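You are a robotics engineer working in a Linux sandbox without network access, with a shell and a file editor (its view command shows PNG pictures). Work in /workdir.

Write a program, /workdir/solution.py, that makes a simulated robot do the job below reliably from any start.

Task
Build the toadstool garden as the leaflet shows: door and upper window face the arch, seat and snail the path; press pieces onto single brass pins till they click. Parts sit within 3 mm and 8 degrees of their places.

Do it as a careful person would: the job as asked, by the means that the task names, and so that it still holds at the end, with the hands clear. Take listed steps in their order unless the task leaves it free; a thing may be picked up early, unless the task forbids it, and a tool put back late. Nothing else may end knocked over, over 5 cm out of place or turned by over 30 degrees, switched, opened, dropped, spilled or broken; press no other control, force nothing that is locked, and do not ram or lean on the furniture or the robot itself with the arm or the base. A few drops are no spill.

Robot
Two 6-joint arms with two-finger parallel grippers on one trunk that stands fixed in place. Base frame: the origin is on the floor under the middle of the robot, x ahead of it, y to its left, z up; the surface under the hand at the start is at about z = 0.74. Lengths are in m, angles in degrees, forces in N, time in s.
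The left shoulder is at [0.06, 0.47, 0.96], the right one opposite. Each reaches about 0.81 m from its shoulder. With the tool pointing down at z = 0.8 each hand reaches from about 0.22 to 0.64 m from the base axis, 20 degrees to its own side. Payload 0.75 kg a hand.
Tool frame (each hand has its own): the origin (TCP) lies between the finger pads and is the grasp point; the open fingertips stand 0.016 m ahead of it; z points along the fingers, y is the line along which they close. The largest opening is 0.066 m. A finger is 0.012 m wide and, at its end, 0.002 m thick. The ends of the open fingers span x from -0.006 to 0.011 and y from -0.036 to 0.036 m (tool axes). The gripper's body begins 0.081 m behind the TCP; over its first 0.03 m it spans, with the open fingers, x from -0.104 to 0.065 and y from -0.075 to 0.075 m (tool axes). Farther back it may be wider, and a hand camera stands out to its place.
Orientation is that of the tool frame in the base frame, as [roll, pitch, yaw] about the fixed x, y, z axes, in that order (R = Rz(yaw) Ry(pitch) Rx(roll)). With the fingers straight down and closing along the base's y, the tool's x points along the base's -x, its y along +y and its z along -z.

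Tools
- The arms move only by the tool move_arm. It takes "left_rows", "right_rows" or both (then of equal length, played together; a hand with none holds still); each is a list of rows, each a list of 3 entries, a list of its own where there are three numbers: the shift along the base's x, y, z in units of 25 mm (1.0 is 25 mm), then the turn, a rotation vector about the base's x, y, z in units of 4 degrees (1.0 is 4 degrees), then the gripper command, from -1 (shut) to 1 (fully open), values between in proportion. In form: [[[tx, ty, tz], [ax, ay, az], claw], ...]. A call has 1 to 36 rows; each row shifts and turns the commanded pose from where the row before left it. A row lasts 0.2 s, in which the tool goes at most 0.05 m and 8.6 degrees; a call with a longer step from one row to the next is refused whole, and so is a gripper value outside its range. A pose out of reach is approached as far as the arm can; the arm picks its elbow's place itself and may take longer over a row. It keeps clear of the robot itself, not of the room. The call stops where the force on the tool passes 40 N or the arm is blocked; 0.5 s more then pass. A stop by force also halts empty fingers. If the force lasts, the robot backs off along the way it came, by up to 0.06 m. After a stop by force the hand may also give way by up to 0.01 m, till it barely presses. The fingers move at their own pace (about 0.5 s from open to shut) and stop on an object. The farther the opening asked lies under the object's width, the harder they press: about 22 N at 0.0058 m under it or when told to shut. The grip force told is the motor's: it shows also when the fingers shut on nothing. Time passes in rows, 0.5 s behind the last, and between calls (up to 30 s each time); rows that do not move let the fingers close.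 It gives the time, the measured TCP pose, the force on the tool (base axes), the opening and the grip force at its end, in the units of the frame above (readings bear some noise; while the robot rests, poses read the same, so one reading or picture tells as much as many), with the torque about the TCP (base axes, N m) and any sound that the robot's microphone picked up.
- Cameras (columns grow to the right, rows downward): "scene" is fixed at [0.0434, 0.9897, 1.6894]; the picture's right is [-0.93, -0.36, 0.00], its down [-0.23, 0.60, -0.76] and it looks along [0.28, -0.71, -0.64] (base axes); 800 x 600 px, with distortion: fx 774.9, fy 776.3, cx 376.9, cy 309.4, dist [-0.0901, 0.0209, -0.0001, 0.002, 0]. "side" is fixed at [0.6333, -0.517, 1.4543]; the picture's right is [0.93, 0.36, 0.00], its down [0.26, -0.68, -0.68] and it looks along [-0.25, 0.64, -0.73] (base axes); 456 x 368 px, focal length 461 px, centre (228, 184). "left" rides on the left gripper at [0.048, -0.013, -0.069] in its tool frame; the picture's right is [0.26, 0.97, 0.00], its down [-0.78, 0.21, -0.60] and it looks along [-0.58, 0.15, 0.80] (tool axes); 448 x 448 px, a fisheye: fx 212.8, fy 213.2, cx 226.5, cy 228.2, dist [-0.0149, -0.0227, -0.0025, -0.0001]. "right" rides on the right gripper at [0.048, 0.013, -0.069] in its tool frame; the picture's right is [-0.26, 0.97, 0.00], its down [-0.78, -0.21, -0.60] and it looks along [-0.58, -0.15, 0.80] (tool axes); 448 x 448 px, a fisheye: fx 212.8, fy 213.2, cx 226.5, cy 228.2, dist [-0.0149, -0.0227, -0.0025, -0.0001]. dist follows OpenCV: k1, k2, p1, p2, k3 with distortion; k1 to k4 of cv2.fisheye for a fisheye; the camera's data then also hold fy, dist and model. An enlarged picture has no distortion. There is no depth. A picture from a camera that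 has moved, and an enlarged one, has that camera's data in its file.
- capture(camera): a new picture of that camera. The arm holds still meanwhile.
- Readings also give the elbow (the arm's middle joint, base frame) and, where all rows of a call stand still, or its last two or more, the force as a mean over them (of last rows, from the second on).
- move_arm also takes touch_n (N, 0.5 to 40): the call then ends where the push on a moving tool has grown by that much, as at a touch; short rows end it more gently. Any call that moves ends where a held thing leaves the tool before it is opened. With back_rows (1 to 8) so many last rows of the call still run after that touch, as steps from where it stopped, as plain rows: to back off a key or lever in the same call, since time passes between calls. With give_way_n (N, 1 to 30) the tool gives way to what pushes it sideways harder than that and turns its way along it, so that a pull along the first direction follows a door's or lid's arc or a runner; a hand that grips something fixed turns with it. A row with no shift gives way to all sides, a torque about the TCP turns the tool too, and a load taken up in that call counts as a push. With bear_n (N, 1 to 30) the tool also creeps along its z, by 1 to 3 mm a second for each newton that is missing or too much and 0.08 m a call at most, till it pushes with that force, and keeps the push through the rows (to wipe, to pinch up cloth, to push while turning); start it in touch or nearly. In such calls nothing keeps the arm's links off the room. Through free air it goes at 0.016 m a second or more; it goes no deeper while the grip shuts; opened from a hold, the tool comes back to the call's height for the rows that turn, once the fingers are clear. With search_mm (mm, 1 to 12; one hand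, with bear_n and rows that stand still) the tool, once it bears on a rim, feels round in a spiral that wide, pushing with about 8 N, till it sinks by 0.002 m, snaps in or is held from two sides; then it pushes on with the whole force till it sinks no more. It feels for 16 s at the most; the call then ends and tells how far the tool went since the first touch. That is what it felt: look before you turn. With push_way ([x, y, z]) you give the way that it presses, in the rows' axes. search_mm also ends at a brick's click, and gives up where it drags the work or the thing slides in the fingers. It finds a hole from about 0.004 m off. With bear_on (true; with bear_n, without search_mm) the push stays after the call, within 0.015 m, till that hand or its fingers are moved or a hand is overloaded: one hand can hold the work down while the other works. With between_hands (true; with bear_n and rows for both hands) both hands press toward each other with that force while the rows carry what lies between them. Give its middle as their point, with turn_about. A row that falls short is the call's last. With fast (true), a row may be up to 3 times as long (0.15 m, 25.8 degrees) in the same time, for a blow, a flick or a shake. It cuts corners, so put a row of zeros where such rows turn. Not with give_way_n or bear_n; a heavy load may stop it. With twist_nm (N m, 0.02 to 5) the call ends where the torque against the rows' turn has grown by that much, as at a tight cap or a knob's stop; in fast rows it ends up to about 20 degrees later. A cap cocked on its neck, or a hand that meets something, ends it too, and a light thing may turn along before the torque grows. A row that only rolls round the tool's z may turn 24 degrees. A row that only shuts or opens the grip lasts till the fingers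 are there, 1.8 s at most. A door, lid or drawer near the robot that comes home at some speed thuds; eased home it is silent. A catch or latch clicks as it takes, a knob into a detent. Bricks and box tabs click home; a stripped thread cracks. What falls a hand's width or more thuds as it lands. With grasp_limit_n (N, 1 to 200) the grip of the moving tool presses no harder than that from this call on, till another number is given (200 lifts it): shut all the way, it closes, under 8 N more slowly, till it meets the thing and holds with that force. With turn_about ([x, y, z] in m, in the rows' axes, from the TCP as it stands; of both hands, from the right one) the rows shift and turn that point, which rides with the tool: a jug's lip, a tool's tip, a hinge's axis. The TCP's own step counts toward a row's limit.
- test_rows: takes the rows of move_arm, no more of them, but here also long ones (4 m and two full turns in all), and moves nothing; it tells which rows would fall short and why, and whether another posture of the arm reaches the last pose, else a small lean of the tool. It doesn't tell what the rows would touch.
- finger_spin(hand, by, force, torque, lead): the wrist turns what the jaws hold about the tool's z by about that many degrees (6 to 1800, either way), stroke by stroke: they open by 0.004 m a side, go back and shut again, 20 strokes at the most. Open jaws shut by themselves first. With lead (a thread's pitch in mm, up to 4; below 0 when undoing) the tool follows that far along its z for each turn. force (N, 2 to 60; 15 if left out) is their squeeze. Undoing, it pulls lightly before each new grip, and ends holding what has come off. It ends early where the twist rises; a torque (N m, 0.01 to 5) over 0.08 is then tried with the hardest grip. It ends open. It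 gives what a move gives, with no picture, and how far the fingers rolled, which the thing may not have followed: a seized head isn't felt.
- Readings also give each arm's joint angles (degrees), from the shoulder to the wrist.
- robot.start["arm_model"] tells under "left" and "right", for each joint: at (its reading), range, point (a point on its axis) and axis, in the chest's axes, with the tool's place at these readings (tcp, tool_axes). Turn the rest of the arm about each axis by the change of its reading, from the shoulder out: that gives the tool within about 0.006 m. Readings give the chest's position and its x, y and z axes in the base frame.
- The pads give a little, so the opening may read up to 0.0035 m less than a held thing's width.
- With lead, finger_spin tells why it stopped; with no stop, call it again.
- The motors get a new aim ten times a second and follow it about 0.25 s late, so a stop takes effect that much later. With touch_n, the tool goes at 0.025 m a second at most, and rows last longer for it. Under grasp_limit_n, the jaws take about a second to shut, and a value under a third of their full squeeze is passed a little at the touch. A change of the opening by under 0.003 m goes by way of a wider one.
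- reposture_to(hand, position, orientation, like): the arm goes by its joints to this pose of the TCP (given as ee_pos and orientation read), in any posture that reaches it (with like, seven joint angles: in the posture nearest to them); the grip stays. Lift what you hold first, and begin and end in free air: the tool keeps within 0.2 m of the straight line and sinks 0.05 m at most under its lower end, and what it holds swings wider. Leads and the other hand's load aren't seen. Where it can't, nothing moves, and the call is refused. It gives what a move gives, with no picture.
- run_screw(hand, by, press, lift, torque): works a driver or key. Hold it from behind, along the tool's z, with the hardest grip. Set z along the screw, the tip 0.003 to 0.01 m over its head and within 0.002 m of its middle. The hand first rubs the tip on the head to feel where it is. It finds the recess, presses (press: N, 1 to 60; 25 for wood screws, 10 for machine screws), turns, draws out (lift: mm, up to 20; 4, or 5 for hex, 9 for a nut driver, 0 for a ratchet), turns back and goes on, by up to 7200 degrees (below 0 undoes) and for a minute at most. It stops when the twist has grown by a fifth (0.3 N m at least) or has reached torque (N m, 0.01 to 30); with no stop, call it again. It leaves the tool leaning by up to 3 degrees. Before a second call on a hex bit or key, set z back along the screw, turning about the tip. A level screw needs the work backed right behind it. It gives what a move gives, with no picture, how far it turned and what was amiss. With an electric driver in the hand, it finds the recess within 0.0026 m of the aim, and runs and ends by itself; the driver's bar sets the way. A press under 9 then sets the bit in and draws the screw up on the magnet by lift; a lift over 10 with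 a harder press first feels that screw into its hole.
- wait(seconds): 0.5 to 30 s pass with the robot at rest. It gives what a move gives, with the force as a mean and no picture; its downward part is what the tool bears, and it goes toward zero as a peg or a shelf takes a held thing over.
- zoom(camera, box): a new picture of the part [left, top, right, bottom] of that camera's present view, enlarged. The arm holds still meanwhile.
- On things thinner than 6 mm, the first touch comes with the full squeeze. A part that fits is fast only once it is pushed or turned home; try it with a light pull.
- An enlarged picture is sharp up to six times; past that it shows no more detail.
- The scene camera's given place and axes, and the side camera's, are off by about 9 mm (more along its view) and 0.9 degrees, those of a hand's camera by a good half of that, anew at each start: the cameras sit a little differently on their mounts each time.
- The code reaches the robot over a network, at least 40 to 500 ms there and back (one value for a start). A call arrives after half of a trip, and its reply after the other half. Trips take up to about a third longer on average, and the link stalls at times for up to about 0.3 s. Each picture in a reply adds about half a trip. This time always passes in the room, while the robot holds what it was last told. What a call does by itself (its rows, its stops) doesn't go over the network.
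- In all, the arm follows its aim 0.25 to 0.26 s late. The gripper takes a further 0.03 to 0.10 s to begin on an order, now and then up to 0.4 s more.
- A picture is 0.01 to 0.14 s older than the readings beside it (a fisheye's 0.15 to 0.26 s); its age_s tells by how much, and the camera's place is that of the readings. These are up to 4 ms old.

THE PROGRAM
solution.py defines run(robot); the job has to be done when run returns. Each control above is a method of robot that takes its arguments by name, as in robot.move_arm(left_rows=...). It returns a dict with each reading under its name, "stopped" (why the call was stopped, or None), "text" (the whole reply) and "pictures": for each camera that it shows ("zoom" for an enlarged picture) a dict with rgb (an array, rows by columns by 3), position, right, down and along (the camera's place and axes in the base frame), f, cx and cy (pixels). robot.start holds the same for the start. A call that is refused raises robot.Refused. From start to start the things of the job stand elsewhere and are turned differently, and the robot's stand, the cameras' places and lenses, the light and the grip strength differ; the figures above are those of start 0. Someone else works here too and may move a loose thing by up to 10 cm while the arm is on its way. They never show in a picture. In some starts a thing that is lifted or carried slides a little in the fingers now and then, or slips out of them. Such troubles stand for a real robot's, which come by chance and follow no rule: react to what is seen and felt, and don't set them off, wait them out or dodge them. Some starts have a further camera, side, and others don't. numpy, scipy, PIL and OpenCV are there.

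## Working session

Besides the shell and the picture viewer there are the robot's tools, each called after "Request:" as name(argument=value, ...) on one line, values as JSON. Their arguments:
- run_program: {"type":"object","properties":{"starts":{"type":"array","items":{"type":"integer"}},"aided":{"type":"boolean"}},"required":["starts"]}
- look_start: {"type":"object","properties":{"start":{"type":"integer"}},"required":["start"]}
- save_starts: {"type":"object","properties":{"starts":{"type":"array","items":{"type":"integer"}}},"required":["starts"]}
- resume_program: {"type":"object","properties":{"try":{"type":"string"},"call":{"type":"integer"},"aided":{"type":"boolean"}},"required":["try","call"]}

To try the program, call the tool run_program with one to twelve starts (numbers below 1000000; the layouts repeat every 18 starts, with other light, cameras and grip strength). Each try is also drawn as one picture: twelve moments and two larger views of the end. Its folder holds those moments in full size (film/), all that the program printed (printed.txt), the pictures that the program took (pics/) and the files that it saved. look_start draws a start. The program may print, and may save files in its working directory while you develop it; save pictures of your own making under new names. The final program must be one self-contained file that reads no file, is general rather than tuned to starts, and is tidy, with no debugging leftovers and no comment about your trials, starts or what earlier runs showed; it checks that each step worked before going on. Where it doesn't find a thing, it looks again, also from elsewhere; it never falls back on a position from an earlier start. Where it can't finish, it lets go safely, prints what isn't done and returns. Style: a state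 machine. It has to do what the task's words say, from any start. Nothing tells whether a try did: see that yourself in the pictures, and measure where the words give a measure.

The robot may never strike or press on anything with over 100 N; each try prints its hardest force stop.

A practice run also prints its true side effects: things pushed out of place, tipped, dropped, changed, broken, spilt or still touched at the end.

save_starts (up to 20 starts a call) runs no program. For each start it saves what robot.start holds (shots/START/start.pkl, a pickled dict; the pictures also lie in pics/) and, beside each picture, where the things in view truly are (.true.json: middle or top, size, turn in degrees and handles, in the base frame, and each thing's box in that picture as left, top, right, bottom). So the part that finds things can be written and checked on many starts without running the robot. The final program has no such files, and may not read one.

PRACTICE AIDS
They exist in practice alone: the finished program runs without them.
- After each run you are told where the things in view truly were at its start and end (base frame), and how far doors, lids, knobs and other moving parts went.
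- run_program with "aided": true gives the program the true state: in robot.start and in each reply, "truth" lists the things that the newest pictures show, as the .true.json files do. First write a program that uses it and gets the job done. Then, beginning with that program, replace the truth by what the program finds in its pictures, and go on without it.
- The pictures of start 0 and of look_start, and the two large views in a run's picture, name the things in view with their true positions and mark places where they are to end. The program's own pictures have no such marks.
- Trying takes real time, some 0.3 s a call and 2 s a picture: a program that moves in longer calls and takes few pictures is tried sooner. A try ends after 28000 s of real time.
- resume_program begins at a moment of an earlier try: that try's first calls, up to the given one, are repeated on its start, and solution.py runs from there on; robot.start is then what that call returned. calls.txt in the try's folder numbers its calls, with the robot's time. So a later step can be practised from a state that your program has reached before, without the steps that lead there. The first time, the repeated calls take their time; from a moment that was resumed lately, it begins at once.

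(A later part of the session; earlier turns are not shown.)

View /workdir/dev/v.png

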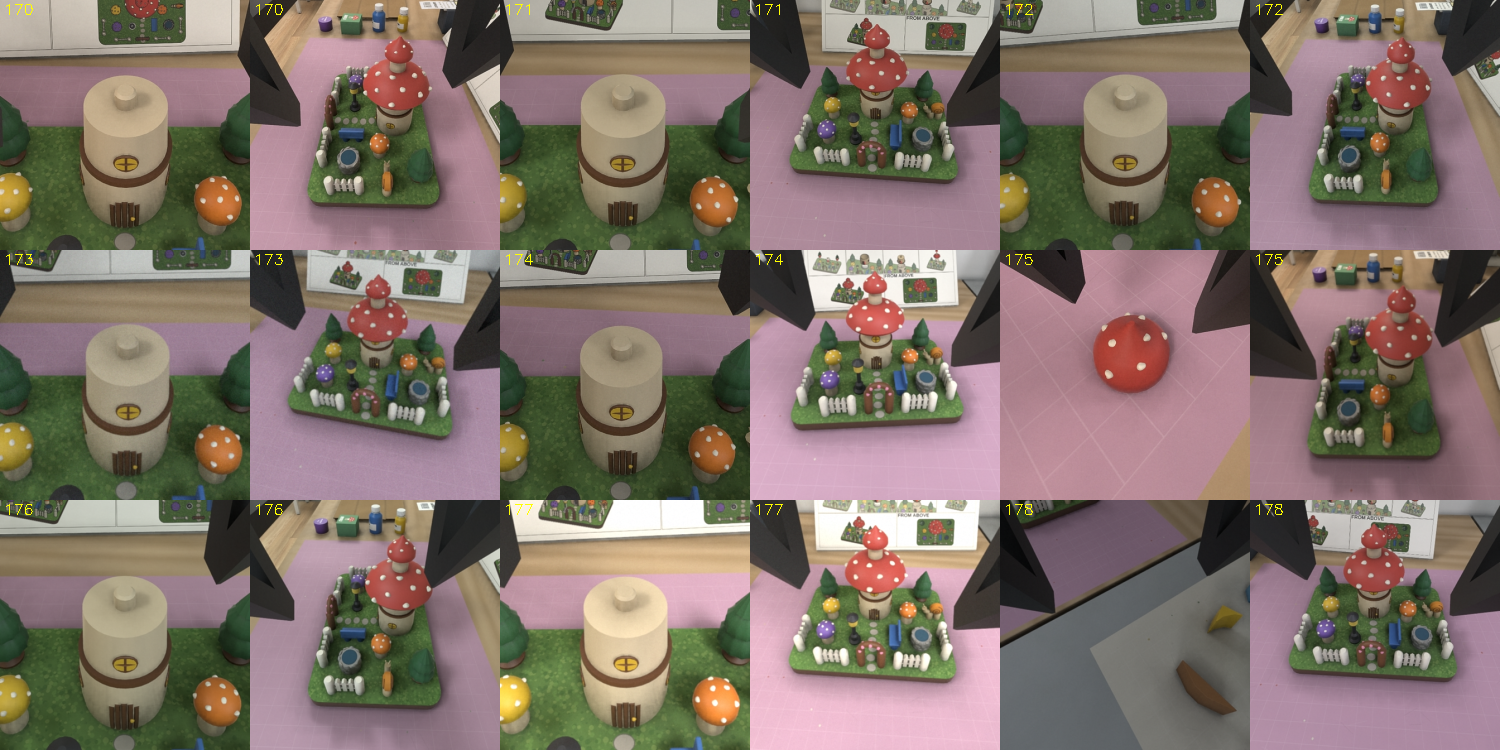

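View /workdir/runs/043_start175/film.png

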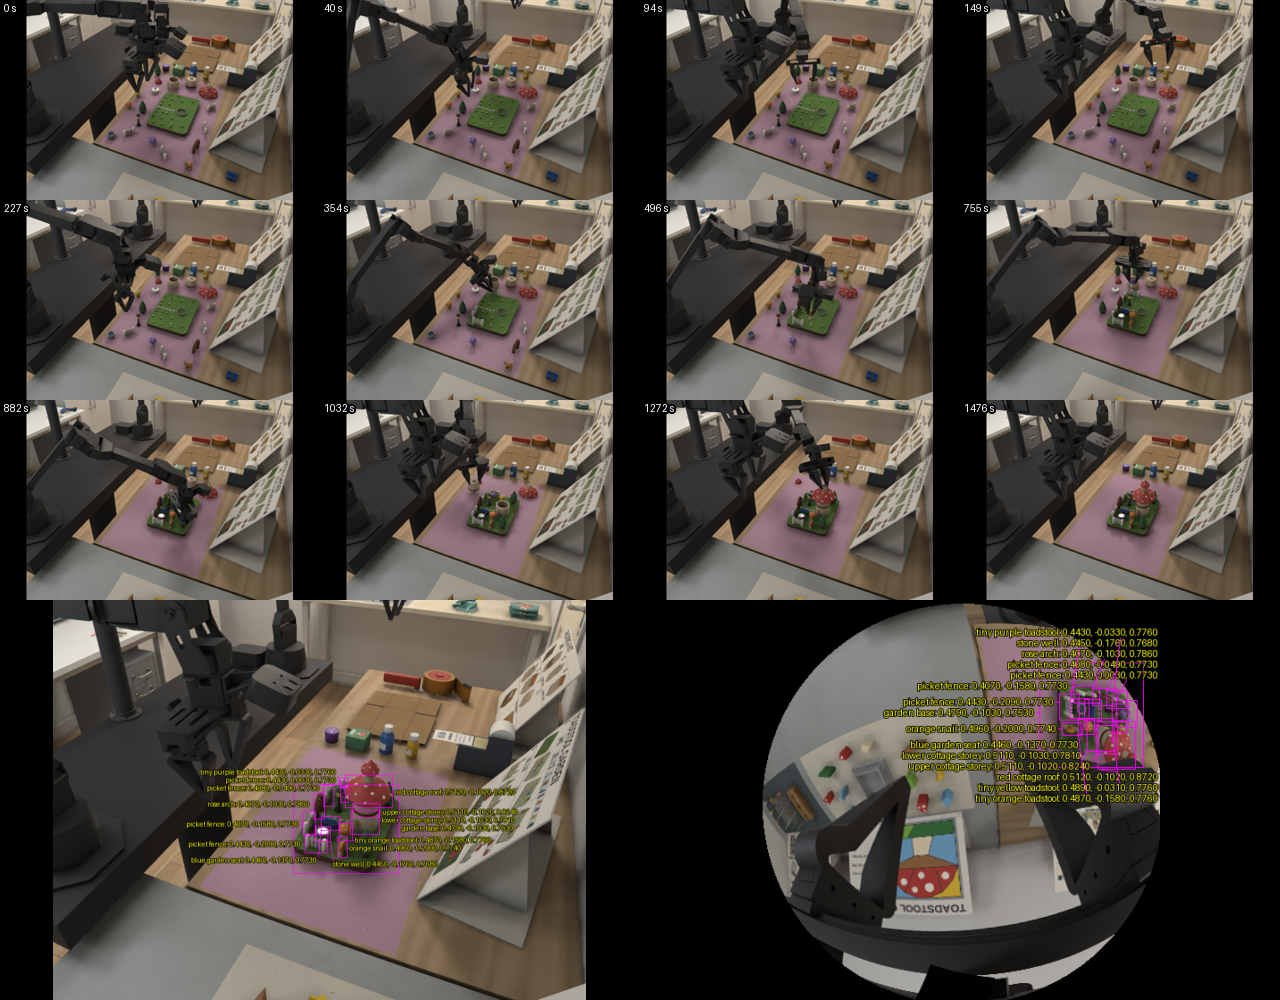

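```bash
cd /workdir && sed -n 1,480p solution.py
```

```text
"""Builds the toadstool garden of the leaflet with two soft arms and their hand cameras.

The grass on the base serves as a ruler: it calibrates the arms and tells where a
camera is while a piece goes onto its pins. Pieces are found by fitting their
shapes to the pictures. Lengths are in metres and angles in radians, but the
shapes of the kit are given in millimetres.
"""
import copy
import functools
import itertools
import math
import re
from dataclasses import dataclass, replace

import cv2
import numpy as np
from numpy.linalg import norm
from scipy.optimize import least_squares
from scipy.spatial import ConvexHull, KDTree
from scipy.spatial.transform import Rotation

MM = 0.001
DEG = math.pi / 180
cv2.setNumThreads(1)


class Trouble(Exception):
    """A step did not work out."""


# ---------------------------------------------------------------- geometry

def rot(vector):
    return cv2.Rodrigues(np.asarray(vector, float))[0]


def rot_log(matrix):
    sine = np.array([matrix[2, 1] - matrix[1, 2], matrix[0, 2] - matrix[2, 0], matrix[1, 0] - matrix[0, 1]]) / 2
    cosine, size = (np.trace(matrix) - 1) / 2, math.hypot(*sine) + 1e-12
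    return sine * math.atan2(size, cosine) / size if cosine > -0.9 else Rotation.from_matrix(matrix).as_rotvec()


def pose(position=(0, 0, 0), turn=None):
    matrix = np.eye(4)
    matrix[:3, 3] = position
    if turn is not None:
        matrix[:3, :3] = turn
    return matrix


def upright(x, y, z, yaw=0.0):
    return pose((x, y, z), rot((0, 0, yaw)))


def inv(matrix):
    return pose(-matrix[:3, :3].T @ matrix[:3, 3], matrix[:3, :3].T)


def apply(matrix, points):
    return np.asarray(points, float) @ matrix[:3, :3].T + matrix[:3, 3]


def nudged(matrix, step):
    """The pose shifted by step[:3] and turned about its own origin by step[3:]."""
    return pose(matrix[:3, 3] + step[:3], rot(step[3:]) @ matrix[:3, :3])


def raised(matrix, height):
    return pose(matrix[:3, 3] + (0, 0, height), matrix[:3, :3])


def gap(start, end):
    """The step that nudges one pose into another."""
    return np.r_[end[:3, 3] - start[:3, 3], rot_log(end[:3, :3] @ start[:3, :3].T)]


def yaw_of(matrix):
    return math.atan2(matrix[1, 0] - matrix[0, 1], matrix[0, 0] + matrix[1, 1])


def lean_of(matrix):
    return math.acos(np.clip(matrix[2, 2], -1, 1))


def wrap(angle, period=2 * math.pi):
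    return (angle + period / 2) % period - period / 2


def hand_axes(heading, tilt):
    """Tool axes with the fingers leaning towards the heading and the camera trailing."""
    return rot((0, 0, heading)) @ rot((0, math.pi - tilt, 0))


# ---------------------------------------------------------------- shapes

class Solid:
    """A convex body of one colour; a shape is a list of these."""

    def __init__(self, colour, millimetres):
        points = np.asarray(millimetres, float) * MM
        hull = ConvexHull(points)
        self.colour = colour
        self.points = points[hull.vertices]
        self.planes = np.unique(hull.equations.round(6), axis=0).astype(np.float32)
        self.faces = points[hull.simplices]

    def entry(self, origin, rays):
        """How far along each ray the solid begins; infinite for a miss."""
        slope = rays.astype(np.float32) @ self.planes[:, :3].T
        room = -(self.planes @ np.append(origin, 1).astype(np.float32))
        reach = room / np.where(slope == 0, 1e-12, slope)
        enter = np.where(slope < 0, reach, -np.inf).max(1)
        leave = np.where(slope >= 0, reach, np.inf).min(1)
        return np.where(enter < leave, enter, np.inf)


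def skin(shape, spacing):
    """Points all over the surface of a shape."""
    points = []
    for face in np.concatenate([solid.faces for solid in shape]):
        count = int(norm(face - np.roll(face, 1, 0), axis=1).max() / spacing) + 1
        points.append(face[0] + (np.c_[np.triu_indices(count + 1)] / count) @ (face[1] - face[2], face[2] - face[0]))
    points = np.vstack(points)
    return points[np.unique((points / spacing).round(), axis=0, return_index=True)[1]]


def lathe(profile, x=0.0, y=0.0, sides=24):
    """Points of a body turned about the vertical through (x, y), from (radius, height) pairs."""
    angles = np.arange(sides) * 2 * math.pi / sides
    swell = 2 / (1 + math.cos(math.pi / sides))
    return np.array([(x + r * swell * math.cos(a), y + r * swell * math.sin(a), z)
                     for r, z in profile for a in angles])


def box(xs, ys, zs):
    return np.array(list(itertools.product(xs, ys, zs)), float)


def slab(length, width, corner, low, high):
    return np.vstack([lathe([(corner, low), (corner, high)], x, y, 40)
                      for x in (corner - length / 2, length / 2 - corner)
                      for y in (corner - width / 2, width / 2 - corner)])


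def rod(start, end, radius, sides=12):
    start, way = np.array(start, float), np.subtract(end, start)
    turn = Rotation.align_vectors([way], [(0, 0, 1)])[0].as_matrix()
    return lathe([(radius, 0), (radius, norm(way))], sides=sides) @ turn.T + start


def brass_pin(x, y, z=0.0):
    return Solid("brass", lathe([(2.5, z), (2.5, z + 7.8), (1.3, z + 9)], x, y, 12))


# ---------------------------------------------------------------- the kit

# The base's frame lies in the middle of the lawn, with y from the arch to the ring.
LAWN_SIZE = np.array([240, 170]) * MM
LAWN_HEIGHT = 18 * MM
RING = (0, 32)
PINS = [(-88, 58), (85, 60), (-72, 10), (-70, -36), (55, 8), (73, -34), (-28, -35),
        (33, -23), (33, -43), (93.5, 17), (106.5, 17)]
PINS += [(side * x, y) for side in (-1, 1)
         for x, y in ((106, -18), (106, -54), (37, -71), (73, -71), (14, -71))]
LAWN = [Solid("grass", slab(240, 170, 18, -0.8, 0))]
BASE = LAWN + [brass_pin(x, y) for x, y in PINS]
BASE += [Solid("stone", lathe([(1, 0), (1, 0.05)]) * (6.24, 5.16, 1) + (k % 2 * 2 - 1, -5.1 - 14.28 * k, 0))
         for k in range(6)]
PLINTH = [Solid("brown", slab(240, 170, 18, -18, 0))]
BASE_SKIN = skin(BASE + [Solid("grey", lathe([(23, 0), (23, 7)], *RING))], 1.5 * MM)

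# Each colour in shade and in full light, as seen by a camera that shows the grass as GRASS.
GRASS = np.array([90.0, 120.0, 66.0])
COLOURS = {
    "grass": [(40, 56, 32), (115, 148, 84)],
    "mat": [(60, 47, 54), (205, 164, 186)],
    "wood": [(63, 53, 40), (213, 182, 142)],
    "brass": [(70, 58, 15), (132, 103, 45), (203, 169, 100)],
    "stone": [(110, 105, 100), (190, 185, 175)],
    "black": [(16, 15, 16), (70, 70, 74)],
    "white": [(90, 86, 80), (250, 244, 234)],
    "grey": [(55, 53, 51), (150, 147, 145)],
    "beige": [(62, 53, 43), (132, 117, 98), (228, 208, 176)],
    "brown": [(36, 24, 18), (110, 76, 58)],
    "blue": [(22, 35, 58), (80, 114, 172)],
    "water": [(30, 49, 61), (62, 92, 111)],
    "fir": [(13, 21, 13), (24, 39, 25), (52, 78, 52), (74, 108, 74)],
    "red": [(80, 31, 28), (162, 68, 61), (200, 98, 90)],
    "orange": [(90, 53, 25), (180, 109, 51), (225, 146, 88)],
    "yellow": [(120, 95, 30), (195, 161, 58), (232, 197, 97)],
    "amber": [(125, 104, 50), (185, 158, 95), (225, 200, 140)],
    "pane": [(75, 53, 24), (180, 140, 78)],
    "purple": [(55, 40, 76), (110, 85, 149), (140, 115, 182)],
}


@dataclass
class Grip:
    """Where the pads meet a piece, in millimetres and degrees in the piece's frame."""
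    spot: tuple
    width: float                # at the pads
    headings: tuple = tuple(range(0, 360, 15))
    skew: float = 0             # how far off these headings the hand may come
    rest: float = 0             # how much of that is left once the pads have turned the piece by shutting
    cost: float = 0.0


ALONG, ACROSS, FROM_THE_FRONT = (0, 180), (90, 270), tuple(range(30, 151, 15))


class Kind:
    """A sort of piece, in a frame that lies in the middle of its foot.

    key is a colour that it shows from above and the height of that patch; flank is the same for when it has fallen.
    period is the turn after which it looks the same, and falls are the turns about x at which it can lie.
    """

    def __init__(self, name, key, shape, grips, period=0, depth=9, clicks=False, falls=(), flank=None):
        self.name, self.grips, self.clicks = name, grips, clicks
        self.colour, self.core = key[0], np.array([0, 0, key[1] * MM])
        self.flank, self.waist = (flank or key)[0], np.array([0, 0, (flank or key)[1] * MM])
        self.shape = [Solid(colour, points) for colour, points in shape]
        self.period, self.depth = period * DEG, depth * MM
        self.skin = skin(self.shape, 1.5 * MM)
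        self.height = self.skin[:, 2].max()
        self.radius = norm(self.skin[:, :2], axis=1).max()
        self.postures = [np.eye(4)] + [self.resting(pose(turn=rot((angle * DEG, 0, 0))) @ pose(-self.waist), 0)
                                       for angle in falls]

    def resting(self, place, level):
        """The pose lowered or raised till the piece just touches this level."""
        return raised(place, level - apply(place, self.skin)[:, 2].min())

    def posture_near(self, place):
        return max(self.postures, key=lambda posture: posture[2, :3] @ place[2, :3])

    def period_at(self, place):
        """The turn about the vertical after which the piece looks as in this pose; 0 if it always does."""
        return 2 * math.pi if has_fallen(place) else self.period


def has_fallen(place):
    return lean_of(place) > 50 * DEG


def window(angle, back, front, height):
    return "brown", rod((0, -back, height), (0, -front, height), 6.75, 16) @ rot((0, 0, angle * DEG)).T


def toadstool(colour):
    return Kind(colour + " toadstool", (colour, 26),
                [("beige", lathe([(9.25, 0), (9.25, 4), (6.9, 20)])),
                 (colour, lathe([(13.6, 20.8), (13.85, 23), (13.45, 27), (11.75, 31), (8.15, 34), (1, 36.1)]))],
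                [Grip((0, 0, 24), 27), Grip((0, 0, 28), 27, cost=8)], clicks=True, falls=[77])


BOW = [(14 * math.cos(a), 0, 37 + 13.85 * math.sin(a)) for a in np.linspace(0, math.pi, 9)]
FENCE = Kind("fence", ("white", 16),
             [("white", lathe([(5.8, 0), (5.8, 26.9), (3.5, 30)], x)) for x in (-18, 18)]
             + [("white", np.r_[box((x - 2.6, x + 2.6), (-2.5, 2.5), (3, 24.8)), box((x,), (-2.5, 2.5), (27.9,))])
                for x in (-8, 0, 8)]
             + [("white", box((-13, 13), (-1.5, 1.5), (z - 1.4, z + 1.4))) for z in (9.4, 20.4)],
             [Grip((-18, 0, 17), 11.6, (0,), 60, 16), Grip((18, 0, 17), 11.6, (180,), 60, 16),
              Grip((18, 0, 17), 11.6, (0,)), Grip((-18, 0, 17), 11.6, (180,)),
              Grip((0, 0, 17), 47.6, ACROSS, cost=3)], period=180, falls=[90])
ARCH = Kind("arch", ("brown", 50),
            [("brown", lathe([(5.75, 0), (5.75, 35.8), (4.6, 37)], x)) for x in (-14, 14)]
            + [("brown", rod(start, end, 3.85)) for start, end in zip(BOW, BOW[1:])],
            [Grip((-14, 0, 22), 11.4, (0,), 60, 60), Grip((14, 0, 22), 11.4, (180,), 60, 60),
             Grip((14, 0, 24), 11.4, (0,)), Grip((-14, 0, 24), 11.4, (180,)),
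             Grip((0, 0, 28), 39.4, ACROSS, cost=3)], period=180, falls=[90], flank=("brown", 28))
SEAT = Kind("seat", ("blue", 15),
            [("blue", lathe([(5.7, 0), (5.7, 14)], x)) for x in (-10, 10)]
            + [("blue", box((-17.8, 17.8), (-7.9, 7.9), (13.4, 16.7))),
               ("blue", box((-17.8, 17.8), (5.1, 7.9), (15, 29.6)))],
            [Grip((0, 0, 15.5), 15.8, ALONG, 48), Grip((0, 3, 16), 36, ACROSS, 12),
             Grip((0, 0, 19.5), 15.8, ALONG, 48, cost=8), Grip((0, 3, 20), 36, ACROSS, 12, cost=8)],
            period=360, falls=[-90, 81])
SNAIL = Kind("snail", ("orange", 22),
             [("beige", lathe([(5.8, 0), (5.8, 11.2), (4, 12.7)], x)) for x in (-6.5, 6.5)]
             + [("orange", rod((3, -3.1, 21.9), (3, 3.1, 21.9), 10.45, 24)),
                ("brown", rod((2.4, -6.4, 21.5), (2.4, 6.4, 21.5), 6.1, 16)),
                ("beige", rod((-7, 0, 10.7), (-14.2, 0, 16), 3.9)),
                ("beige", rod((-14.2, 0, 16), (-17.4, 0, 22.1), 3.9))],
             [Grip((3, 0, 22), 11.8, ALONG, 60), Grip((3, 0, 26), 11.8, ALONG, 60, cost=8),
              Grip((-4, 0, 22), 34.7, ACROSS, cost=8)], period=360, falls=[-88, 88])
LAMP = Kind("lamp", ("black", 56),
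            [("black", lathe([(9.45, 0), (9.45, 3), (5.9, 5)])), ("black", lathe([(5.9, 5), (5.9, 13.7), (3, 17.2)])),
             ("black", lathe([(3, 17.2), (3, 41.9)], sides=12)), ("brass", lathe([(6.2, 41.9), (6.45, 53.9)])),
             ("black", lathe([(8.45, 53.9), (8.45, 55.5), (1, 61.4)]))],
            [Grip((0, 0, 14.5), 11.8), Grip((0, 0, 54.5), 16.9, cost=15)], clicks=True, falls=[91])
WELL = Kind("well", ("water", 20),
            [("grey", lathe([(14.5, 0), (15.1, 3), (15.25, 19), (14.2, 21.1)])),
             ("water", lathe([(10.5, 20), (10.5, 20.5)]))],
            [Grip((0, 0, 14), 29), Grip((0, 0, 20), 29, cost=8)], clicks=True, falls=[90], flank=("grey", 10))
TREE = Kind("tree", ("fir", 25),
            [("brown", lathe([(11, 0), (11, 2), (6, 11)])),
             ("fir", lathe([(12, 11.7), (16.4, 15.7), (16.4, 20.7), (11, 32)], sides=20)),
             ("fir", lathe([(14, 30.6), (14, 35.8), (9, 48)], sides=20)),
             ("fir", lathe([(9.3, 45), (9.3, 49.1), (0.6, 66.1)], sides=20))],
            [Grip((0, 0, 17), 31), Grip((0, 0, 34.5), 27, cost=10)], clicks=True, falls=[99])
TEA_LIGHT = Kind("tea light", ("white", 10),
                 [("white", lathe([(18.55, 0), (18.55, 15.6), (18.3, 16)], sides=32)),
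                  ("amber", lathe([(2.6, 16), (4.35, 22.4), (0.8, 33.5)], sides=12))],
                 [Grip((0, 0, 16), 36.8), Grip((0, 0, 19), 36.8, cost=8)], depth=7, falls=[90])
LOWER = Kind("lower storey", ("beige", 30),
             [("beige", lathe([(27.9, 0), (28.85, 10), (28.55, 25), (27.4, 45.6)], sides=36)),
              ("brown", np.r_[box((-8.9, 8.9), (-27.3, -27.9), (1, 25.9)),
                              box((-3.4, 3.4), (-27.8, -28.5), (1, 28.8))]),
              window(75, 27.8, 28.7, 25.4), window(-75, 27.8, 28.7, 25.4)],
             [Grip((0, 0, 39), 56)], period=360, depth=7, falls=[92])
UPPER = Kind("upper storey", ("beige", 36),
             [("beige", lathe([(22, 0), (22, 6.8)], sides=36)),
              ("brown", lathe([(28.4, 6.8), (28.4, 10.85)], sides=36)),
              ("beige", lathe([(25.5, 10.85), (23.5, 43.9)], sides=36)),
              ("beige", lathe([(5.9, 43.9), (5.9, 52.8), (4, 54)])), window(0, 23.9, 25.3, 23.55)],
             [Grip((0, 0, 37), 48, FROM_THE_FRONT), Grip((0, 0, 37), 48, cost=3), Grip((0, 0, 54.5), 11.8, cost=10)],
             period=360, depth=6, falls=[98.5])
ROOF = Kind("roof", ("red", 12),
            [("red", lathe([(45.2, 0), (47, 4), (45, 10), (40.4, 17), (33.6, 24), (23.4, 30), (15, 33), (9, 35)],
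                           sides=40)),
             ("beige", lathe([(10.8, 34), (10.05, 53.2)])),
             ("brass", lathe([(2.4, 53.2), (2.4, 60.8), (1.2, 62)], sides=12))],
            [Grip((0, 0, 45), 20)], depth=10)
CAP = Kind("small cap", ("red", 9),
           [("red", lathe([(17.5, 0), (17.8, 4), (17.6, 8), (14.4, 13), (9.8, 18), (5.5, 22)], sides=32)),
            ("red", lathe([(4.5, 22), (1, 28)], sides=12))],
           [Grip((0, 0, 8.5), 34)], clicks=True)
ORANGE, PURPLE, YELLOW = (toadstool(colour) for colour in ("orange", "purple", "yellow"))

STOREYS = (LOWER, UPPER)
OBLONG = (FENCE, ARCH, SNAIL, SEAT)
REVERSIBLE = (SNAIL, SEAT)      # these fit their pins the wrong way round too
KINDS = [ROOF, UPPER, LOWER, TEA_LIGHT, TREE, CAP, WELL, SEAT, PURPLE, YELLOW, ORANGE, SNAIL, LAMP, ARCH, FENCE]


@dataclass(eq=False)
class Slot:
    """Where a piece belongs: the leaflet's step, and x, y, z and yaw on the base."""
    step: int
    kind: Kind
    spot: tuple

    @property
    def place(self):
        return upright(*np.multiply(self.spot, (MM, MM, MM, DEG)))


LEAFLET = [
    Slot(2, FENCE, (-106, -36, 0, 90)), Slot(2, FENCE, (106, -36, 0, 90)),
    Slot(2, FENCE, (-55, -71, 0, 0)), Slot(2, FENCE, (55, -71, 0, 0)), Slot(2, ARCH, (0, -71, 0, 0)),
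    Slot(3, SNAIL, (100, 17, 0, 0)), Slot(3, SEAT, (33, -33, 0, -90)), Slot(3, LAMP, (-28, -35, 0, 0)),
    Slot(4, WELL, (73, -34, 0, 0)), Slot(4, ORANGE, (55, 8, 0, 0)),
    Slot(4, PURPLE, (-70, -36, 0, 0)), Slot(4, YELLOW, (-72, 10, 0, 0)),
    Slot(5, TEA_LIGHT, (*RING, 0, 0)), Slot(5, TREE, (-88, 58, 0, 0)), Slot(5, TREE, (85, 60, 0, 0)),
]
HOUSE = [Slot(6, LOWER, (*RING, 0, 0)), Slot(7, UPPER, (*RING, 40, 0)),
         Slot(8, ROOF, (*RING, 84, 0)), Slot(9, CAP, (*RING, 137, 0))]
LEAFLET += HOUSE
UNDER = dict(zip(HOUSE[1:], HOUSE))


# ---------------------------------------------------------------- pictures

PEDESTAL = 12   # with this added, a change of exposure scales a pixel's values alike


def balanced(rgb, gain):
    return ((rgb.astype(np.float32) + PEDESTAL) * gain - PEDESTAL).astype(np.float32)


def colour_space(rgb):
    red, green, blue = np.moveaxis(np.log(np.asarray(rgb, np.float32) + PEDESTAL), -1, 0)
    return np.stack([(red - green) / 0.06, (blue - green) / 0.07, (red + green + blue) / 0.5], -1)


def likeness_tables():
    """For each colour, how much every RGB value looks like it, from 0 to 1."""
    levels = np.arange(64) * 4 + 2
    values = colour_space(np.stack(np.meshgrid(levels, levels, levels, indexing="ij"), -1).reshape(-1, 3))
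    tables = {}
    for name, shades in COLOURS.items():
        shades = colour_space(shades)
        nearest = np.inf
        for dark, light in zip(shades, shades[1:]):
            span = light - dark
            along = np.clip((values - dark) @ span / (span @ span), 0, 1)
            nearest = np.minimum(nearest, ((values - dark - along[:, None] * span) ** 2).sum(1))
        leeway = 4 + 0.06 * np.sum(shades[-1, :2] ** 2)
        tables[name] = (1 / (1 + (nearest / leeway) ** 2)).astype(np.float32)
    return tables


LIKENESS = likeness_tables()


def colour_index(rgb):
    level = np.clip(rgb, 0, 255).astype(np.int32) // 4
    return level[..., 0] * 4096 + level[..., 1] * 64 + level[..., 2]


def greenish(rgb):
    red, green, blue = np.moveaxis(rgb + PEDESTAL, -1, 0)
    return (green > 1.14 * red) & (green < 1.62 * red) & (green > 1.36 * blue)


class Picture:
    """A picture without distortion, its camera's pose and what stands in the way."""

    def __init__(self, data, place, gain=1.0, hand=()):
        self.rgb = cv2.GaussianBlur(balanced(data["rgb"], gain), (0, 0), 0.6)
        self.size = np.array(self.rgb.shape[1::-1])
        self.focal, self.centre = data["f"], np.array([data["cx"], data["cy"]])
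        self.place = place
        self.hand = list(hand)

    def balance(self):
        """Gives the grass in view its proper colour, whatever the camera's cast; returns the gain that does so."""
        red, green, blue = np.moveaxis(self.rgb + PEDESTAL, -1, 0)
        grass = (green ** 2 > 1.55 * red * blue) & (green > 0.95 * red) & (green > 1.2 * blue)
        if grass.mean() < 0.02:
            return np.ones(3)
        gain = (GRASS + PEDESTAL) / (np.median(self.rgb[grass], 0) + PEDESTAL)
        self.rgb = balanced(self.rgb, gain)
        return gain

    def project(self, points):
        seen = apply(inv(self.place), points)
        return seen[..., :2] / np.maximum(seen[..., 2:], MM) * self.focal + self.centre

    def rays(self, pixels):
        flat = (np.asarray(pixels, float) - self.centre) / self.focal
        return np.concatenate([flat, np.ones_like(flat[..., :1])], -1) @ self.place[:3, :3].T

    def onto_level(self, pixels, height):
        rays, eye = self.rays(pixels), self.place[:3, 3]
        return eye + rays * (height - eye[2]) / np.minimum(rays[..., 2:], -0.05)

    def holds(self, pixels, margin=3):
        return ((pixels > margin) & (pixels < self.size - 1 - margin)).all(-1)

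    def colours_at(self, pixels):
        pixels = pixels.astype(np.float32)
        return cv2.remap(self.rgb, pixels[..., 0], pixels[..., 1], cv2.INTER_LINEAR,
                         borderMode=cv2.BORDER_REPLICATE)

    def index(self):
        return colour_index(self.rgb)

    def likeness(self, colour):
        return LIKENESS[colour][self.index]

    def homography(self, plane, cell):
        """The map to pixels from square cells on a frame's x-y plane."""
        lens = np.array([[self.focal, 0, self.centre[0]], [0, self.focal, self.centre[1]], [0, 0, 1]])
        return lens @ (inv(self.place) @ plane)[:3, [0, 1, 3]] * (cell, cell, 1)

    def open_view(self):
        return ~self.cover(self.hand, self.place, 4)

    def shows(self, point, margin=3):
        pixel = self.project(point)
        return bool(self.holds(pixel, margin) and self.open_view[int(pixel[1]), int(pixel[0])])

    def cover(self, solids, place, margin):
        """Mask of the pixels that the solids cover."""
        mask = np.zeros(self.size[::-1], np.uint8)
        for solid in solids:
            pixels = np.clip(self.project(apply(place, solid.points)), -9999, 9999)
            cv2.fillConvexPoly(mask, cv2.convexHull(pixels.round().astype(np.int32)), 1)
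        return cv2.dilate(mask, np.ones((2 * margin + 1,) * 2)) > 0

    def slopes(self, points, pivot):
        """Change of the points' pixels with a shift and a turn about the pivot."""
        axes = self.place[:3, :3]
        seen = (points - self.place[:3, 3]) @ axes
        shift = (axes.T[:2] - seen[:, :2, None] / seen[:, 2:, None] * axes[:, 2]) * self.focal / seen[:, 2:, None]
        return np.concatenate([shift, np.cross((points - pivot)[:, None], shift)], -1)
```

```bash
cd /workdir && ls runs/043_start175/pics/*.png | wc -l; ls runs/043_start175/pics/*.png | sort -t/ -k4 -n | tail -5; cat /tmp/sheet.py; tail -5 runs/043_start175/printed.txt; grep -n "left the tool" -B3 -A2 runs/043_start175/calls.txt | cut -c1-260
```

```text
189
runs/043_start175/pics/957_zoom.png
runs/043_start175/pics/959_zoom.png
runs/043_start175/pics/971_zoom.png
runs/043_start175/pics/974_zoom.png
runs/043_start175/pics/976_zoom.png
import sys,cv2,numpy as np
d=sys.argv[1]; ims=[]
for n in sys.argv[2:]:
    im=cv2.resize(cv2.imread(f'{d}/pics/{int(n):03d}_zoom.png'),(370,370),interpolation=cv2.INTER_AREA)[::-1,::-1].copy(); cv2.putText(im,n,(3,14),0,0.5,(0,255,255),1); ims.append(im)
while len(ims)%4: ims.append(ims[0]*0)
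cv2.imwrite('/workdir/dev/v.png',np.vstack([np.hstack(ims[i:i+4]) for i in range(0,len(ims),4)]))
trouble: the arm was stopped: stopped in row 8 (left hand): the held thing left the tool; the commanded pose is now the measured one
trouble: the arm was stopped: stopped in row 1 (right hand): the held thing left the tool; the commanded pose is now the measured one
the garden is built
```

```bash
cd /workdir && sed -n 1380,1800p solution.py
```

```text
# ---------------------------------------------------------------- choosing grasps

TILTS = (0, 10, 20, 30, 40, 46, 49, 52, 55, 58)
FALLEN_TILTS = (*range(30, 60, 4), 70, 90, 110, *range(118, 150, 4))     # from a fallen piece's own axis
TILT_RANGE = (-47 * DEG, 59 * DEG)
PICK_MARGIN, DROP_MARGIN = 4.5 * MM, 2.5 * MM     # between the open fingers and the piece


def hand_at(spot, heading, tilt):
    return pose(spot, hand_axes(heading * DEG, tilt * DEG)) @ pose(-PAD)


class Stance:
    """A pose of the hand in a piece's frame; its tilt, and the piece's width between the fingers, in this posture."""

    def __init__(self, kind, tool, posture=np.eye(4)):
        level = posture @ tool
        self.tool, self.tilt = tool, math.atan2(-level[2, 0], -level[2, 2])
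        heading = math.atan2(-level[0, 1], level[1, 1]) + math.pi * (self.tilt < -DEG)
        ahead, across, up = ((apply(posture, kind.skin[::3]) - apply(level, PAD)) @ rot((0, 0, heading))).T
        between = (up > -9 * MM) & (ahead < 11 * MM + max(0.4 - math.tan(abs(self.tilt)), 0) * up)
        self.span = 2 * np.abs(across[between]).max(initial=0)

    @property
    def possible(self):
        return TILT_RANGE[0] < self.tilt < TILT_RANGE[1]

    def opening(self, margin):
        return min(self.span + 2 * margin, FULL_OPENING)

    def shifted(self, tool):
        stance = copy.copy(self)
        stance.tool = tool
        return stance


@dataclass(eq=False)
class Grasp:
    arm: Arm
    spot: np.ndarray
    width: float
    before: Stance      # as the fingers come down
    after: Stance       # once they have shut
    cost: float
    exact: bool = True  # the piece's turn in the fingers is known well enough to find two pins


@functools.cache
def grasps_of(kind, arms):
    grasps = []
    for grip in kind.grips:
        spot = np.multiply(grip.spot, MM)
        for heading, skew, tilt in itertools.product(grip.headings, np.arange(-grip.skew, grip.skew + 1, 12), TILTS):
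            rest = np.clip(skew, -grip.rest, grip.rest)
            before, after = (Stance(kind, hand_at(spot, heading + off, tilt)) for off in (skew, rest))
            cost = grip.cost + ((tilt - 10) / 25) ** 2 + (skew / 14) ** 2 + ((skew - rest) / 14) ** 2
            grasps += [Grasp(arm, spot, grip.width * MM, before, after, cost, rest in (0, skew)) for arm in arms]
    return grasps


def grasps_along(kind, place, arms):
    """Grasps on a fallen piece, with a finger on either side of its axis."""
    grasps, up = [], place[2, :3]
    for grip, heading, sign, tilt in itertools.product(kind.grips, ACROSS, (1, -1), FALLEN_TILTS):
        spot = np.multiply(grip.spot, MM)
        spot += up * max((kind.skin @ up).min() + 9 * MM - spot @ up, 0)
        after = Stance(kind, hand_at(spot, heading, sign * tilt), place)
        for skew in range(-40, 41, 20) if heading in grip.headings and after.possible else ():
            before = Stance(kind, pose(spot, rot(up * skew * DEG)) @ pose(-spot) @ after.tool, place)
            cost = grip.cost + (after.tilt / (30 * DEG)) ** 2 + (skew / 8) ** 2
            grasps += [Grasp(arm, spot, grip.width * MM, before, after, cost) for arm in arms]
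    return grasps


@dataclass
class Move:
    """One way to pick a piece up and put it down."""
    cost: float = math.inf
    grasp: Grasp = None
    place: np.ndarray = None
    piece: Piece = None
    slot: Slot = None
    own: np.ndarray = None      # the place on the base, if the move ends there


def cheapest(moves):
    return min(moves, key=lambda move: move.cost, default=Move())


class Planner:
    """Rates ways to move one piece by how easily the arms reach and how much room the hand has."""

    def __init__(self, room, arms, piece, picks=None):
        self.room, self.piece, self.known = room, piece, {}
        self.turn_matters = piece.kind.period_at(piece.place) > 0
        self.grasps = grasps_along(piece.kind, piece.place, arms) if piece.fallen else grasps_of(piece.kind, arms)
        self.picks = self.picks_at(piece.place, self.grasps) if picks is None else picks

    def rate(self, arm, stance, place, margin):
        tool, opening = place @ stance.tool, stance.opening(margin)
        key = arm, round(opening, 3), (tool.round(4) + 0.0).tobytes()
            self.known[key] = self.rate_pose(arm, tool, opening)

    def rate_pose(self, arm, tool, opening):
        stretch = max(arm.stretch(tool), arm.stretch(raised(tool, 0.03)))
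        if stretch > LONGEST_REACH or not arm.reaches(tool, LONGEST_REACH):
            return math.inf
        joints = arm.inverse(tool)
        return (self.room.crowding(apply(tool, hand_points(opening)))
                + (max(stretch - 0.54, 0) / 0.035) ** 2 + (max(stretch - EASY_REACH, 0) / 0.003) ** 2
                + (max(30 * DEG - joints[4], 0) / (10 * DEG)) ** 2 + (joints[5] / (150 * DEG)) ** 2)

    def picks_at(self, place, grasps):
        """The grasps that can pick the piece up from this place, best first."""
        moves = [Move(grasp.cost + self.rate(grasp.arm, grasp.before, place, PICK_MARGIN), grasp) for grasp in grasps]
        return sorted((move for move in moves if move.cost < math.inf), key=lambda move: move.cost)

    def drop(self, grasp, places, cost=0.0):
        """The best of these places to put the piece down."""
        return cheapest(Move(cost + self.rate(grasp.arm, grasp.after, place, DROP_MARGIN), grasp, place, self.piece)
                        for place in places)

    def carry(self, picks, places, limit=math.inf):
        best = Move()
        for pick in picks:
            if pick.cost < min(best.cost, limit):
                best = cheapest([best, self.drop(pick.grasp, places, pick.cost)])
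        return best

    def direct(self, slot, goal):
        """The best way straight to the piece's place in the garden."""
        picks = [pick for pick in self.picks if pick.grasp.exact]
        return replace(self.carry(picks, alike(slot.kind, goal)), slot=slot)

    def distinct(self, moves):
        """The possible moves, best first; for a round piece just one for each arm and tilt."""
        chosen = {}
        for move in sorted(moves, key=lambda move: move.cost):
            if move.cost < math.inf:
                grasp = move.grasp
                chosen.setdefault(grasp if self.turn_matters else (grasp.arm, round(grasp.after.tilt, 3)), move)
        return list(chosen.values())

    def to_spot(self, firsts, posture, wanted=lambda place: True, lasts=None):
        """The best way to a wanted free place, counting the best of the last moves, if any, from there on."""
        best = Move()
        for cost, spot in self.room.free_spots(norm(apply(posture, self.piece.kind.skin)[:, :2], axis=1).max()):
            turns = [upright(*spot, yaw * DEG) @ posture for yaw in range(0, 360, 20)]
            for places in [[place] for place in turns] if self.turn_matters else [turns]:
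                move = self.carry(firsts, list(filter(wanted, places)), best.cost - cost)
                move.cost += cost
                if move.cost < best.cost and lasts is not None:
                    move.cost += min((last.cost + self.rate(last.grasp.arm, last.grasp.before, place, PICK_MARGIN)
                                      for last in lasts if move.cost + last.cost < best.cost for place in places),
                                     default=math.inf)
                best = cheapest([best, move])
        return best

    def detour(self, goal=None, wanted=lambda place: True):
        """The best way to a wanted place on the table, and from there with a new grasp to the goal, if any."""
        kind, lasts = self.piece.kind, None
        if goal is not None:
            lasts = self.distinct(self.drop(grasp, alike(kind, goal), grasp.cost)
                                  for grasp in self.grasps if grasp.exact)
        return self.to_spot(self.distinct(self.picks), kind.posture_near(self.piece.place), wanted, lasts)

    def stand_up(self):
        """The best way to stand a fallen piece on its foot, or to lay it where that is easier."""
        piece = self.piece
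        grasps = [replace(grasp, after=Stance(piece.kind, grasp.after.tool))
                  for grasp in self.grasps if np.allclose(grasp.before.tool, grasp.after.tool)]
        lasts = self.distinct(self.to_spot([Move(grasp.cost, grasp)], np.eye(4))
                              for grasp in grasps if grasp.after.possible)
        move = cheapest(replace(last, cost=last.cost + self.rate(last.grasp.arm, last.grasp.before, piece.place,
                                                                 PICK_MARGIN)) for last in lasts)
        aside = self.to_spot(self.picks, piece.kind.posture_near(piece.place), lasts=lasts)
        return aside if aside.cost + 5 + 10 * piece.detours < move.cost else move


def rocked(kind, place):
    """The pose that a leaning piece takes as it rocks about its lowest point till it rests."""
    points = apply(place, kind.skin)
    lowest = points[points[:, 2].argmin()]
    turn = Rotation.align_vectors([(0, 0, 1)], [place[:3, :3] @ kind.posture_near(place)[2, :3]])[0].as_matrix()
    return kind.resting(pose(lowest, turn) @ pose(-lowest) @ place, lowest[2])


def alike(kind, place):
    """All poses in which the piece looks as it does in this one."""
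    return [place @ upright(0, 0, 0, yaw) for yaw in np.arange(0, 359 * DEG, kind.period or 15 * DEG)]


# ---------------------------------------------------------------- the job

TABLE_HEIGHT = 0.74
# Calibration views: towards the shoulder, across, distance; then turn, slant, dip and roll in degrees.
CALIBRATION_VIEWS = [
    (0.03, 0.04, 0.2, 50, 30, 8, 0), (0.03, 0, 0.36, 20, 56, 10, 0), (0.03, 0.02, 0.2, 0, 52, 10, 0),
    (0.05, 0, 0.19, -45, 40, 14, 0), (0.03, -0.04, 0.22, -80, 25, 5, 0), (0.05, 0, 0.36, -15, 40, 14, 20),
    (0.05, 0, 0.19, 0, 15, 10, 30), (-0.03, 0, 0.2, 0, 30, 16, -30), (0.05, 0, 0.22, 85, 25, 8, 0)]
SURVEY_SPOTS = [(0.32, 0.3), (0.33, 0.1), (0.34, -0.08), (0.5, -0.14), (0.5, 0.14),
                (0.66, -0.06), (0.67, 0.1), (0.75, 0.31), (0.63, 0.29), (0.49, 0.33)]
# Where to aim beside a pin, try after try.
PROBES = np.array([(0, 0, 0), (0, 0, 0), (1.2, 0, 0), (-0.6, 1, 0), (-0.6, -1, 0)]) * MM
MOST_TROUBLES = 12
EMPTY = 1.5 * MM    # fingers that are nearer than this hold nothing
SURVEY_TURNS = (0, 40, -40)
ON_TABLE = np.array([20 * MM, 20 * MM, 1 * MM, 0.3 * DEG, 0.3 * DEG, 5 * DEG])
SEATED = np.array([1 * MM, 1 * MM, 2 * MM, 3 * DEG, 3 * DEG, 3 * DEG])
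STACKED = np.array([1.5 * MM, 1.5 * MM, 0.5 * MM, 0.7 * DEG, 0.7 * DEG, 1 * DEG])


class Job:
    """The state machine. Each state is a method that returns the next one."""

    def __init__(self, robot):
        self.arms = tuple(Arm(robot, side) for side in ("left", "right"))
        self.base = self.lawn = None
        self.calibrated = False
        self.table = TABLE_HEIGHT
        self.clutter = np.full(CELLS[::-1], TABLE_HEIGHT + 0.06, np.float32)
        self.mat = None
        self.loose = []
        self.built = {}         # slot: the piece's pose on the base
        self.arm = self.arms[0]     # the arm that is out; the other is parked
        self.move = None        # the move under way
        self.held = None        # the piece's pose in the tool's frame
        self.planned = None     # the tool's pose in which the move is meant to end
        self.tries = self.replans = self.surveys = self.troubles = 0
        self.fruitless = 0      # surveys since a piece was last picked up
        self.stale = True       # things may have changed since the last survey

    # ---- getting about

    def pieces(self):
        return self.loose + [Piece(slot.kind, self.base @ place) for slot, place in self.built.items()]

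    def room(self, without=None, pieces=None):
        points = [apply(piece.place, piece.kind.skin) for piece in pieces or self.pieces() if piece is not without]
        if self.base is not None:
            points.append(apply(self.base, BASE_SKIN))
        return Room(heights_of(points), self.clutter, self.table, self.mat)

    def planner(self, piece, pieces=None, picks=None):
        return Planner(self.room(piece, pieces), self.arms, piece, picks)

    def neighbours(self, place):
        """(shape, pose) of the other pieces that may hide the one under way at this place."""
        return [(piece.kind.shape, piece.place) for piece in self.pieces()
                if piece is not self.move.piece and norm(piece.place[:2, 3] - place[:2, 3]) < 0.1]

    def use(self, arm):
        """Parks the other arm if it is out."""
        if self.arm is not arm:
            self.go(self.arm.parked)
        self.arm = arm

    def load(self):
        """Points of what the hand holds, in the tool's frame."""
        return [] if self.held is None else [apply(self.held, self.move.piece.kind.skin[::5])]

    def hand_and_load(self):
        return np.vstack([hand_points(self.arm.opening), *self.load()])

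    def go(self, tool, opening=None):
        self.arm.travel(self.arm.within_reach(tool), self.room(), self.load(), opening)

    def look(self, point, distance, half_angle, turn=0, slant=15, dip=12, roll=0):
        """A picture of a point from about the wished direction, or None if the arm cannot get there."""
        room, hand = self.room(), hand_points(FULL_OPENING)
        for share, extra in itertools.product((1, 0.75, 0.5, 0.25, 0), range(slant, 64, 3)):
            heading = self.arm.bearing(point) + share * turn * DEG
            tool = self.arm.viewpoint(point, distance, heading, extra * DEG, dip * DEG) @ upright(0, 0, 0, roll * DEG)
            clear = raised(tool, max(room.lift_needed(apply(tool, hand)), 0))
            if self.arm.reaches(clear) and tool[2, 3] > self.table + 0.095:
                self.go(clear, FULL_OPENING)
                return self.arm.snap(point, half_angle * DEG)
        return None

    def nearest_arm(self, point):
        return min(self.arms, key=lambda arm: norm(point - arm.shoulder))

    # ---- states: getting to know the arms and the table

    def start(self):
        for arm in self.arms:
            arm.reposture(arm.parked)
        return self.find_base

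    def find_base(self):
        """Looks for the lawn and maps its grass."""
        height = TABLE_HEIGHT + LAWN_HEIGHT
        for x, y in ((0.47, 0.03), (0.47, -0.15), (0.47, 0.2), (0.33, 0), (0.62, 0)):
            point = np.array([x, y, height])
            self.use(self.nearest_arm(point))
            wide = self.look_at_grass(point, 0.38, 34)
            for patch in green_patches(wide, height) if wide else ():
                if self.map_lawn(patch[:3, 3]):
                    return self.calibrate
        raise Trouble("the garden base was not found")

    def look_at_grass(self, point, distance=0.32, half_angle=26):
        """A picture of the whole base, which also sets the camera's white balance."""
        self.arm.gain = np.ones(3)
        picture = self.look(point, distance, half_angle)
        if picture:
            self.arm.gain = picture.balance()
        return picture

    def map_lawn(self, point):
        self.use(self.nearest_arm(point))
        picture = self.look_at_grass(point)
        for patch in green_patches(picture, point[2]) if picture else ():
            rough = fit_shape([picture], LAWN, patch, FREE, (24, 12, 6, 3)).place
            fit = max((fit_shape([picture], BASE, rough @ upright(0, 0, 0, yaw), FREE, (4, 3, 2, 2))
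                       for yaw in (0, math.pi)), key=lambda fit: fit.support)
            if fit.support > 0.55:
                self.lawn = Lawn(picture, fit.place)
                self.base = upright(*fit.place[:2, 3], point[2], yaw_of(fit.place))
                return True
        return False

    def calibrate(self):
        """Looks at the lawn from many sides with each arm and fits the arms' errors."""
        sightings, seen, middle = [], self.base, self.base[:3, 3]
        for arm in sorted(self.arms, key=lambda arm: arm is not self.arm):
            self.use(arm)
            toward = rot((0, 0, arm.bearing(middle) + math.pi))
            for view in [None] + CALIBRATION_VIEWS:
                picture = (self.look(middle + toward @ (*view[:2], 0), view[2], min(22, 4.6 / view[2]), *view[3:])
                           if view else self.look_at_grass(middle))
                found = picture and self.lawn.locate(picture, seen)
                if found is not None:
                    seen = found
                    sightings.append((arm, arm.read_joints, inv(seen) @ picture.place))
        self.base, misfit = calibrate(sightings, self.base)
        if misfit > 1.6 or len(sightings) < 16:
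            for arm in self.arms:
                arm.offsets, arm.mount, arm.root = np.zeros(6), arm.told_mount, np.eye(4)
            raise Trouble("the views of the lawn do not agree")
        self.table, self.calibrated = self.base[2, 3] - LAWN_HEIGHT, True
        return self.survey

    def survey(self):
        """Looks over the whole table: where the base and the loose pieces are, and what else stands there."""
        pictures, turn = [], SURVEY_TURNS[self.surveys % len(SURVEY_TURNS)]
        self.surveys, self.fruitless, self.stale = self.surveys + 1, self.fruitless + 1, False
        for arm in sorted(self.arms, key=lambda arm: arm is not self.arm):
            self.use(arm)
            pictures += [self.look(np.array([x, y * arm.sign, self.table + 0.01]), 0.33, 24, turn, slant=27)
                         for x, y in SURVEY_SPOTS]
        pictures = [picture for picture in pictures if picture]
        self.relocate_base(pictures)
        while slot := self.vacated(pictures):
            del self.built[slot]
        self.list_loose(pictures)
        known = [(piece.kind.shape, piece.place) for piece in self.pieces()] + [(PLINTH, self.base)]
        self.mat = find_mat(pictures, self.table)
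        self.clutter = carve_clutter(pictures, self.table, self.mat, known)
        return self.survey if len(self.pieces()) < len(LEAFLET) and self.fruitless < 2 else self.choose

    def relocate_base(self, pictures):
        for picture in sorted(pictures, key=lambda picture: -greenish(picture.rgb).mean())[:4]:
            patches = [patch @ upright(0, 0, 0, yaw) for patch in green_patches(picture, self.base[2, 3])
                       for yaw in (0, math.pi)]
            for guess in [self.base] + patches:
                found = self.lawn.locate(picture, guess, ON_TABLE)
                if found is not None:
                    self.base = upright(*found[:2, 3], self.table + LAWN_HEIGHT, yaw_of(found))
                    return
        raise Trouble("the garden base was not seen")

    def vacated(self, pictures):
        """A filled slot whose piece the pictures show to be gone, or None."""
        placed = {slot: (slot.kind.shape, self.base @ own) for slot, own in self.built.items()}
        for slot, (shape, place) in reversed(placed.items()):
            others = [body for other, body in placed.items() if other is not slot]
            fit = fit_shape(best_views(pictures, apply(place, slot.kind.core)), shape, place, SEATED, (4, 2), others)
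            if fit.length > 60 and fit.support < 0.25:
                return slot
        return None

    def list_loose(self, pictures):
        """Keeps the pieces that stand where they were and looks for the others."""
        earlier, self.loose = self.loose, []
        for piece in earlier:
            fit = fit_shape(best_views(pictures, piece.core), piece.kind.shape, piece.place, UPRIGHT, (4, 2))
            if fit.support > 0.6 and norm(gap(piece.place, fit.place)[:3]) < 3 * MM:
                self.loose.append(piece)
        for kind in KINDS:
            count = sum(slot.kind is kind for slot in LEAFLET) - sum(piece.kind is kind for piece in self.pieces())
            self.loose += find_pieces(pictures, kind, (self.table, self.base[2, 3]), count, self.pieces())
        for piece in self.loose:
            if not piece.turn_seen and not piece.fallen:
                piece.place, piece.turn_seen = turn_by_marks(pictures, piece.kind, piece.place)

    # ---- states: one piece after another

    def choose(self):
        """Chooses the next piece and the way to bring it to its place."""
        missing = [slot for slot in LEAFLET if slot not in self.built]
        if not missing:
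            return self.finish if self.fruitless else self.inspect
        if self.begin(self.fetch_early()):
            return self.approach
        due = [slot for slot in missing if slot.step == missing[0].step]
        for kind in dict.fromkeys(slot.kind for slot in due):
            if self.begin(self.plan([slot for slot in due if slot.kind is kind])):
                return self.approach
        for piece in self.loose:
            if piece.fallen and any(slot.kind is piece.kind for slot in due):
                if self.begin(self.planner(piece).stand_up()):
                    return self.approach
        for piece in (piece for slot in due for piece in self.strays(slot)):
            if self.begin(self.planner(piece).detour(wanted=self.on_mat)):
                return self.approach
        if self.fruitless and self.begin(self.make_room({slot.kind for slot in due})):
```

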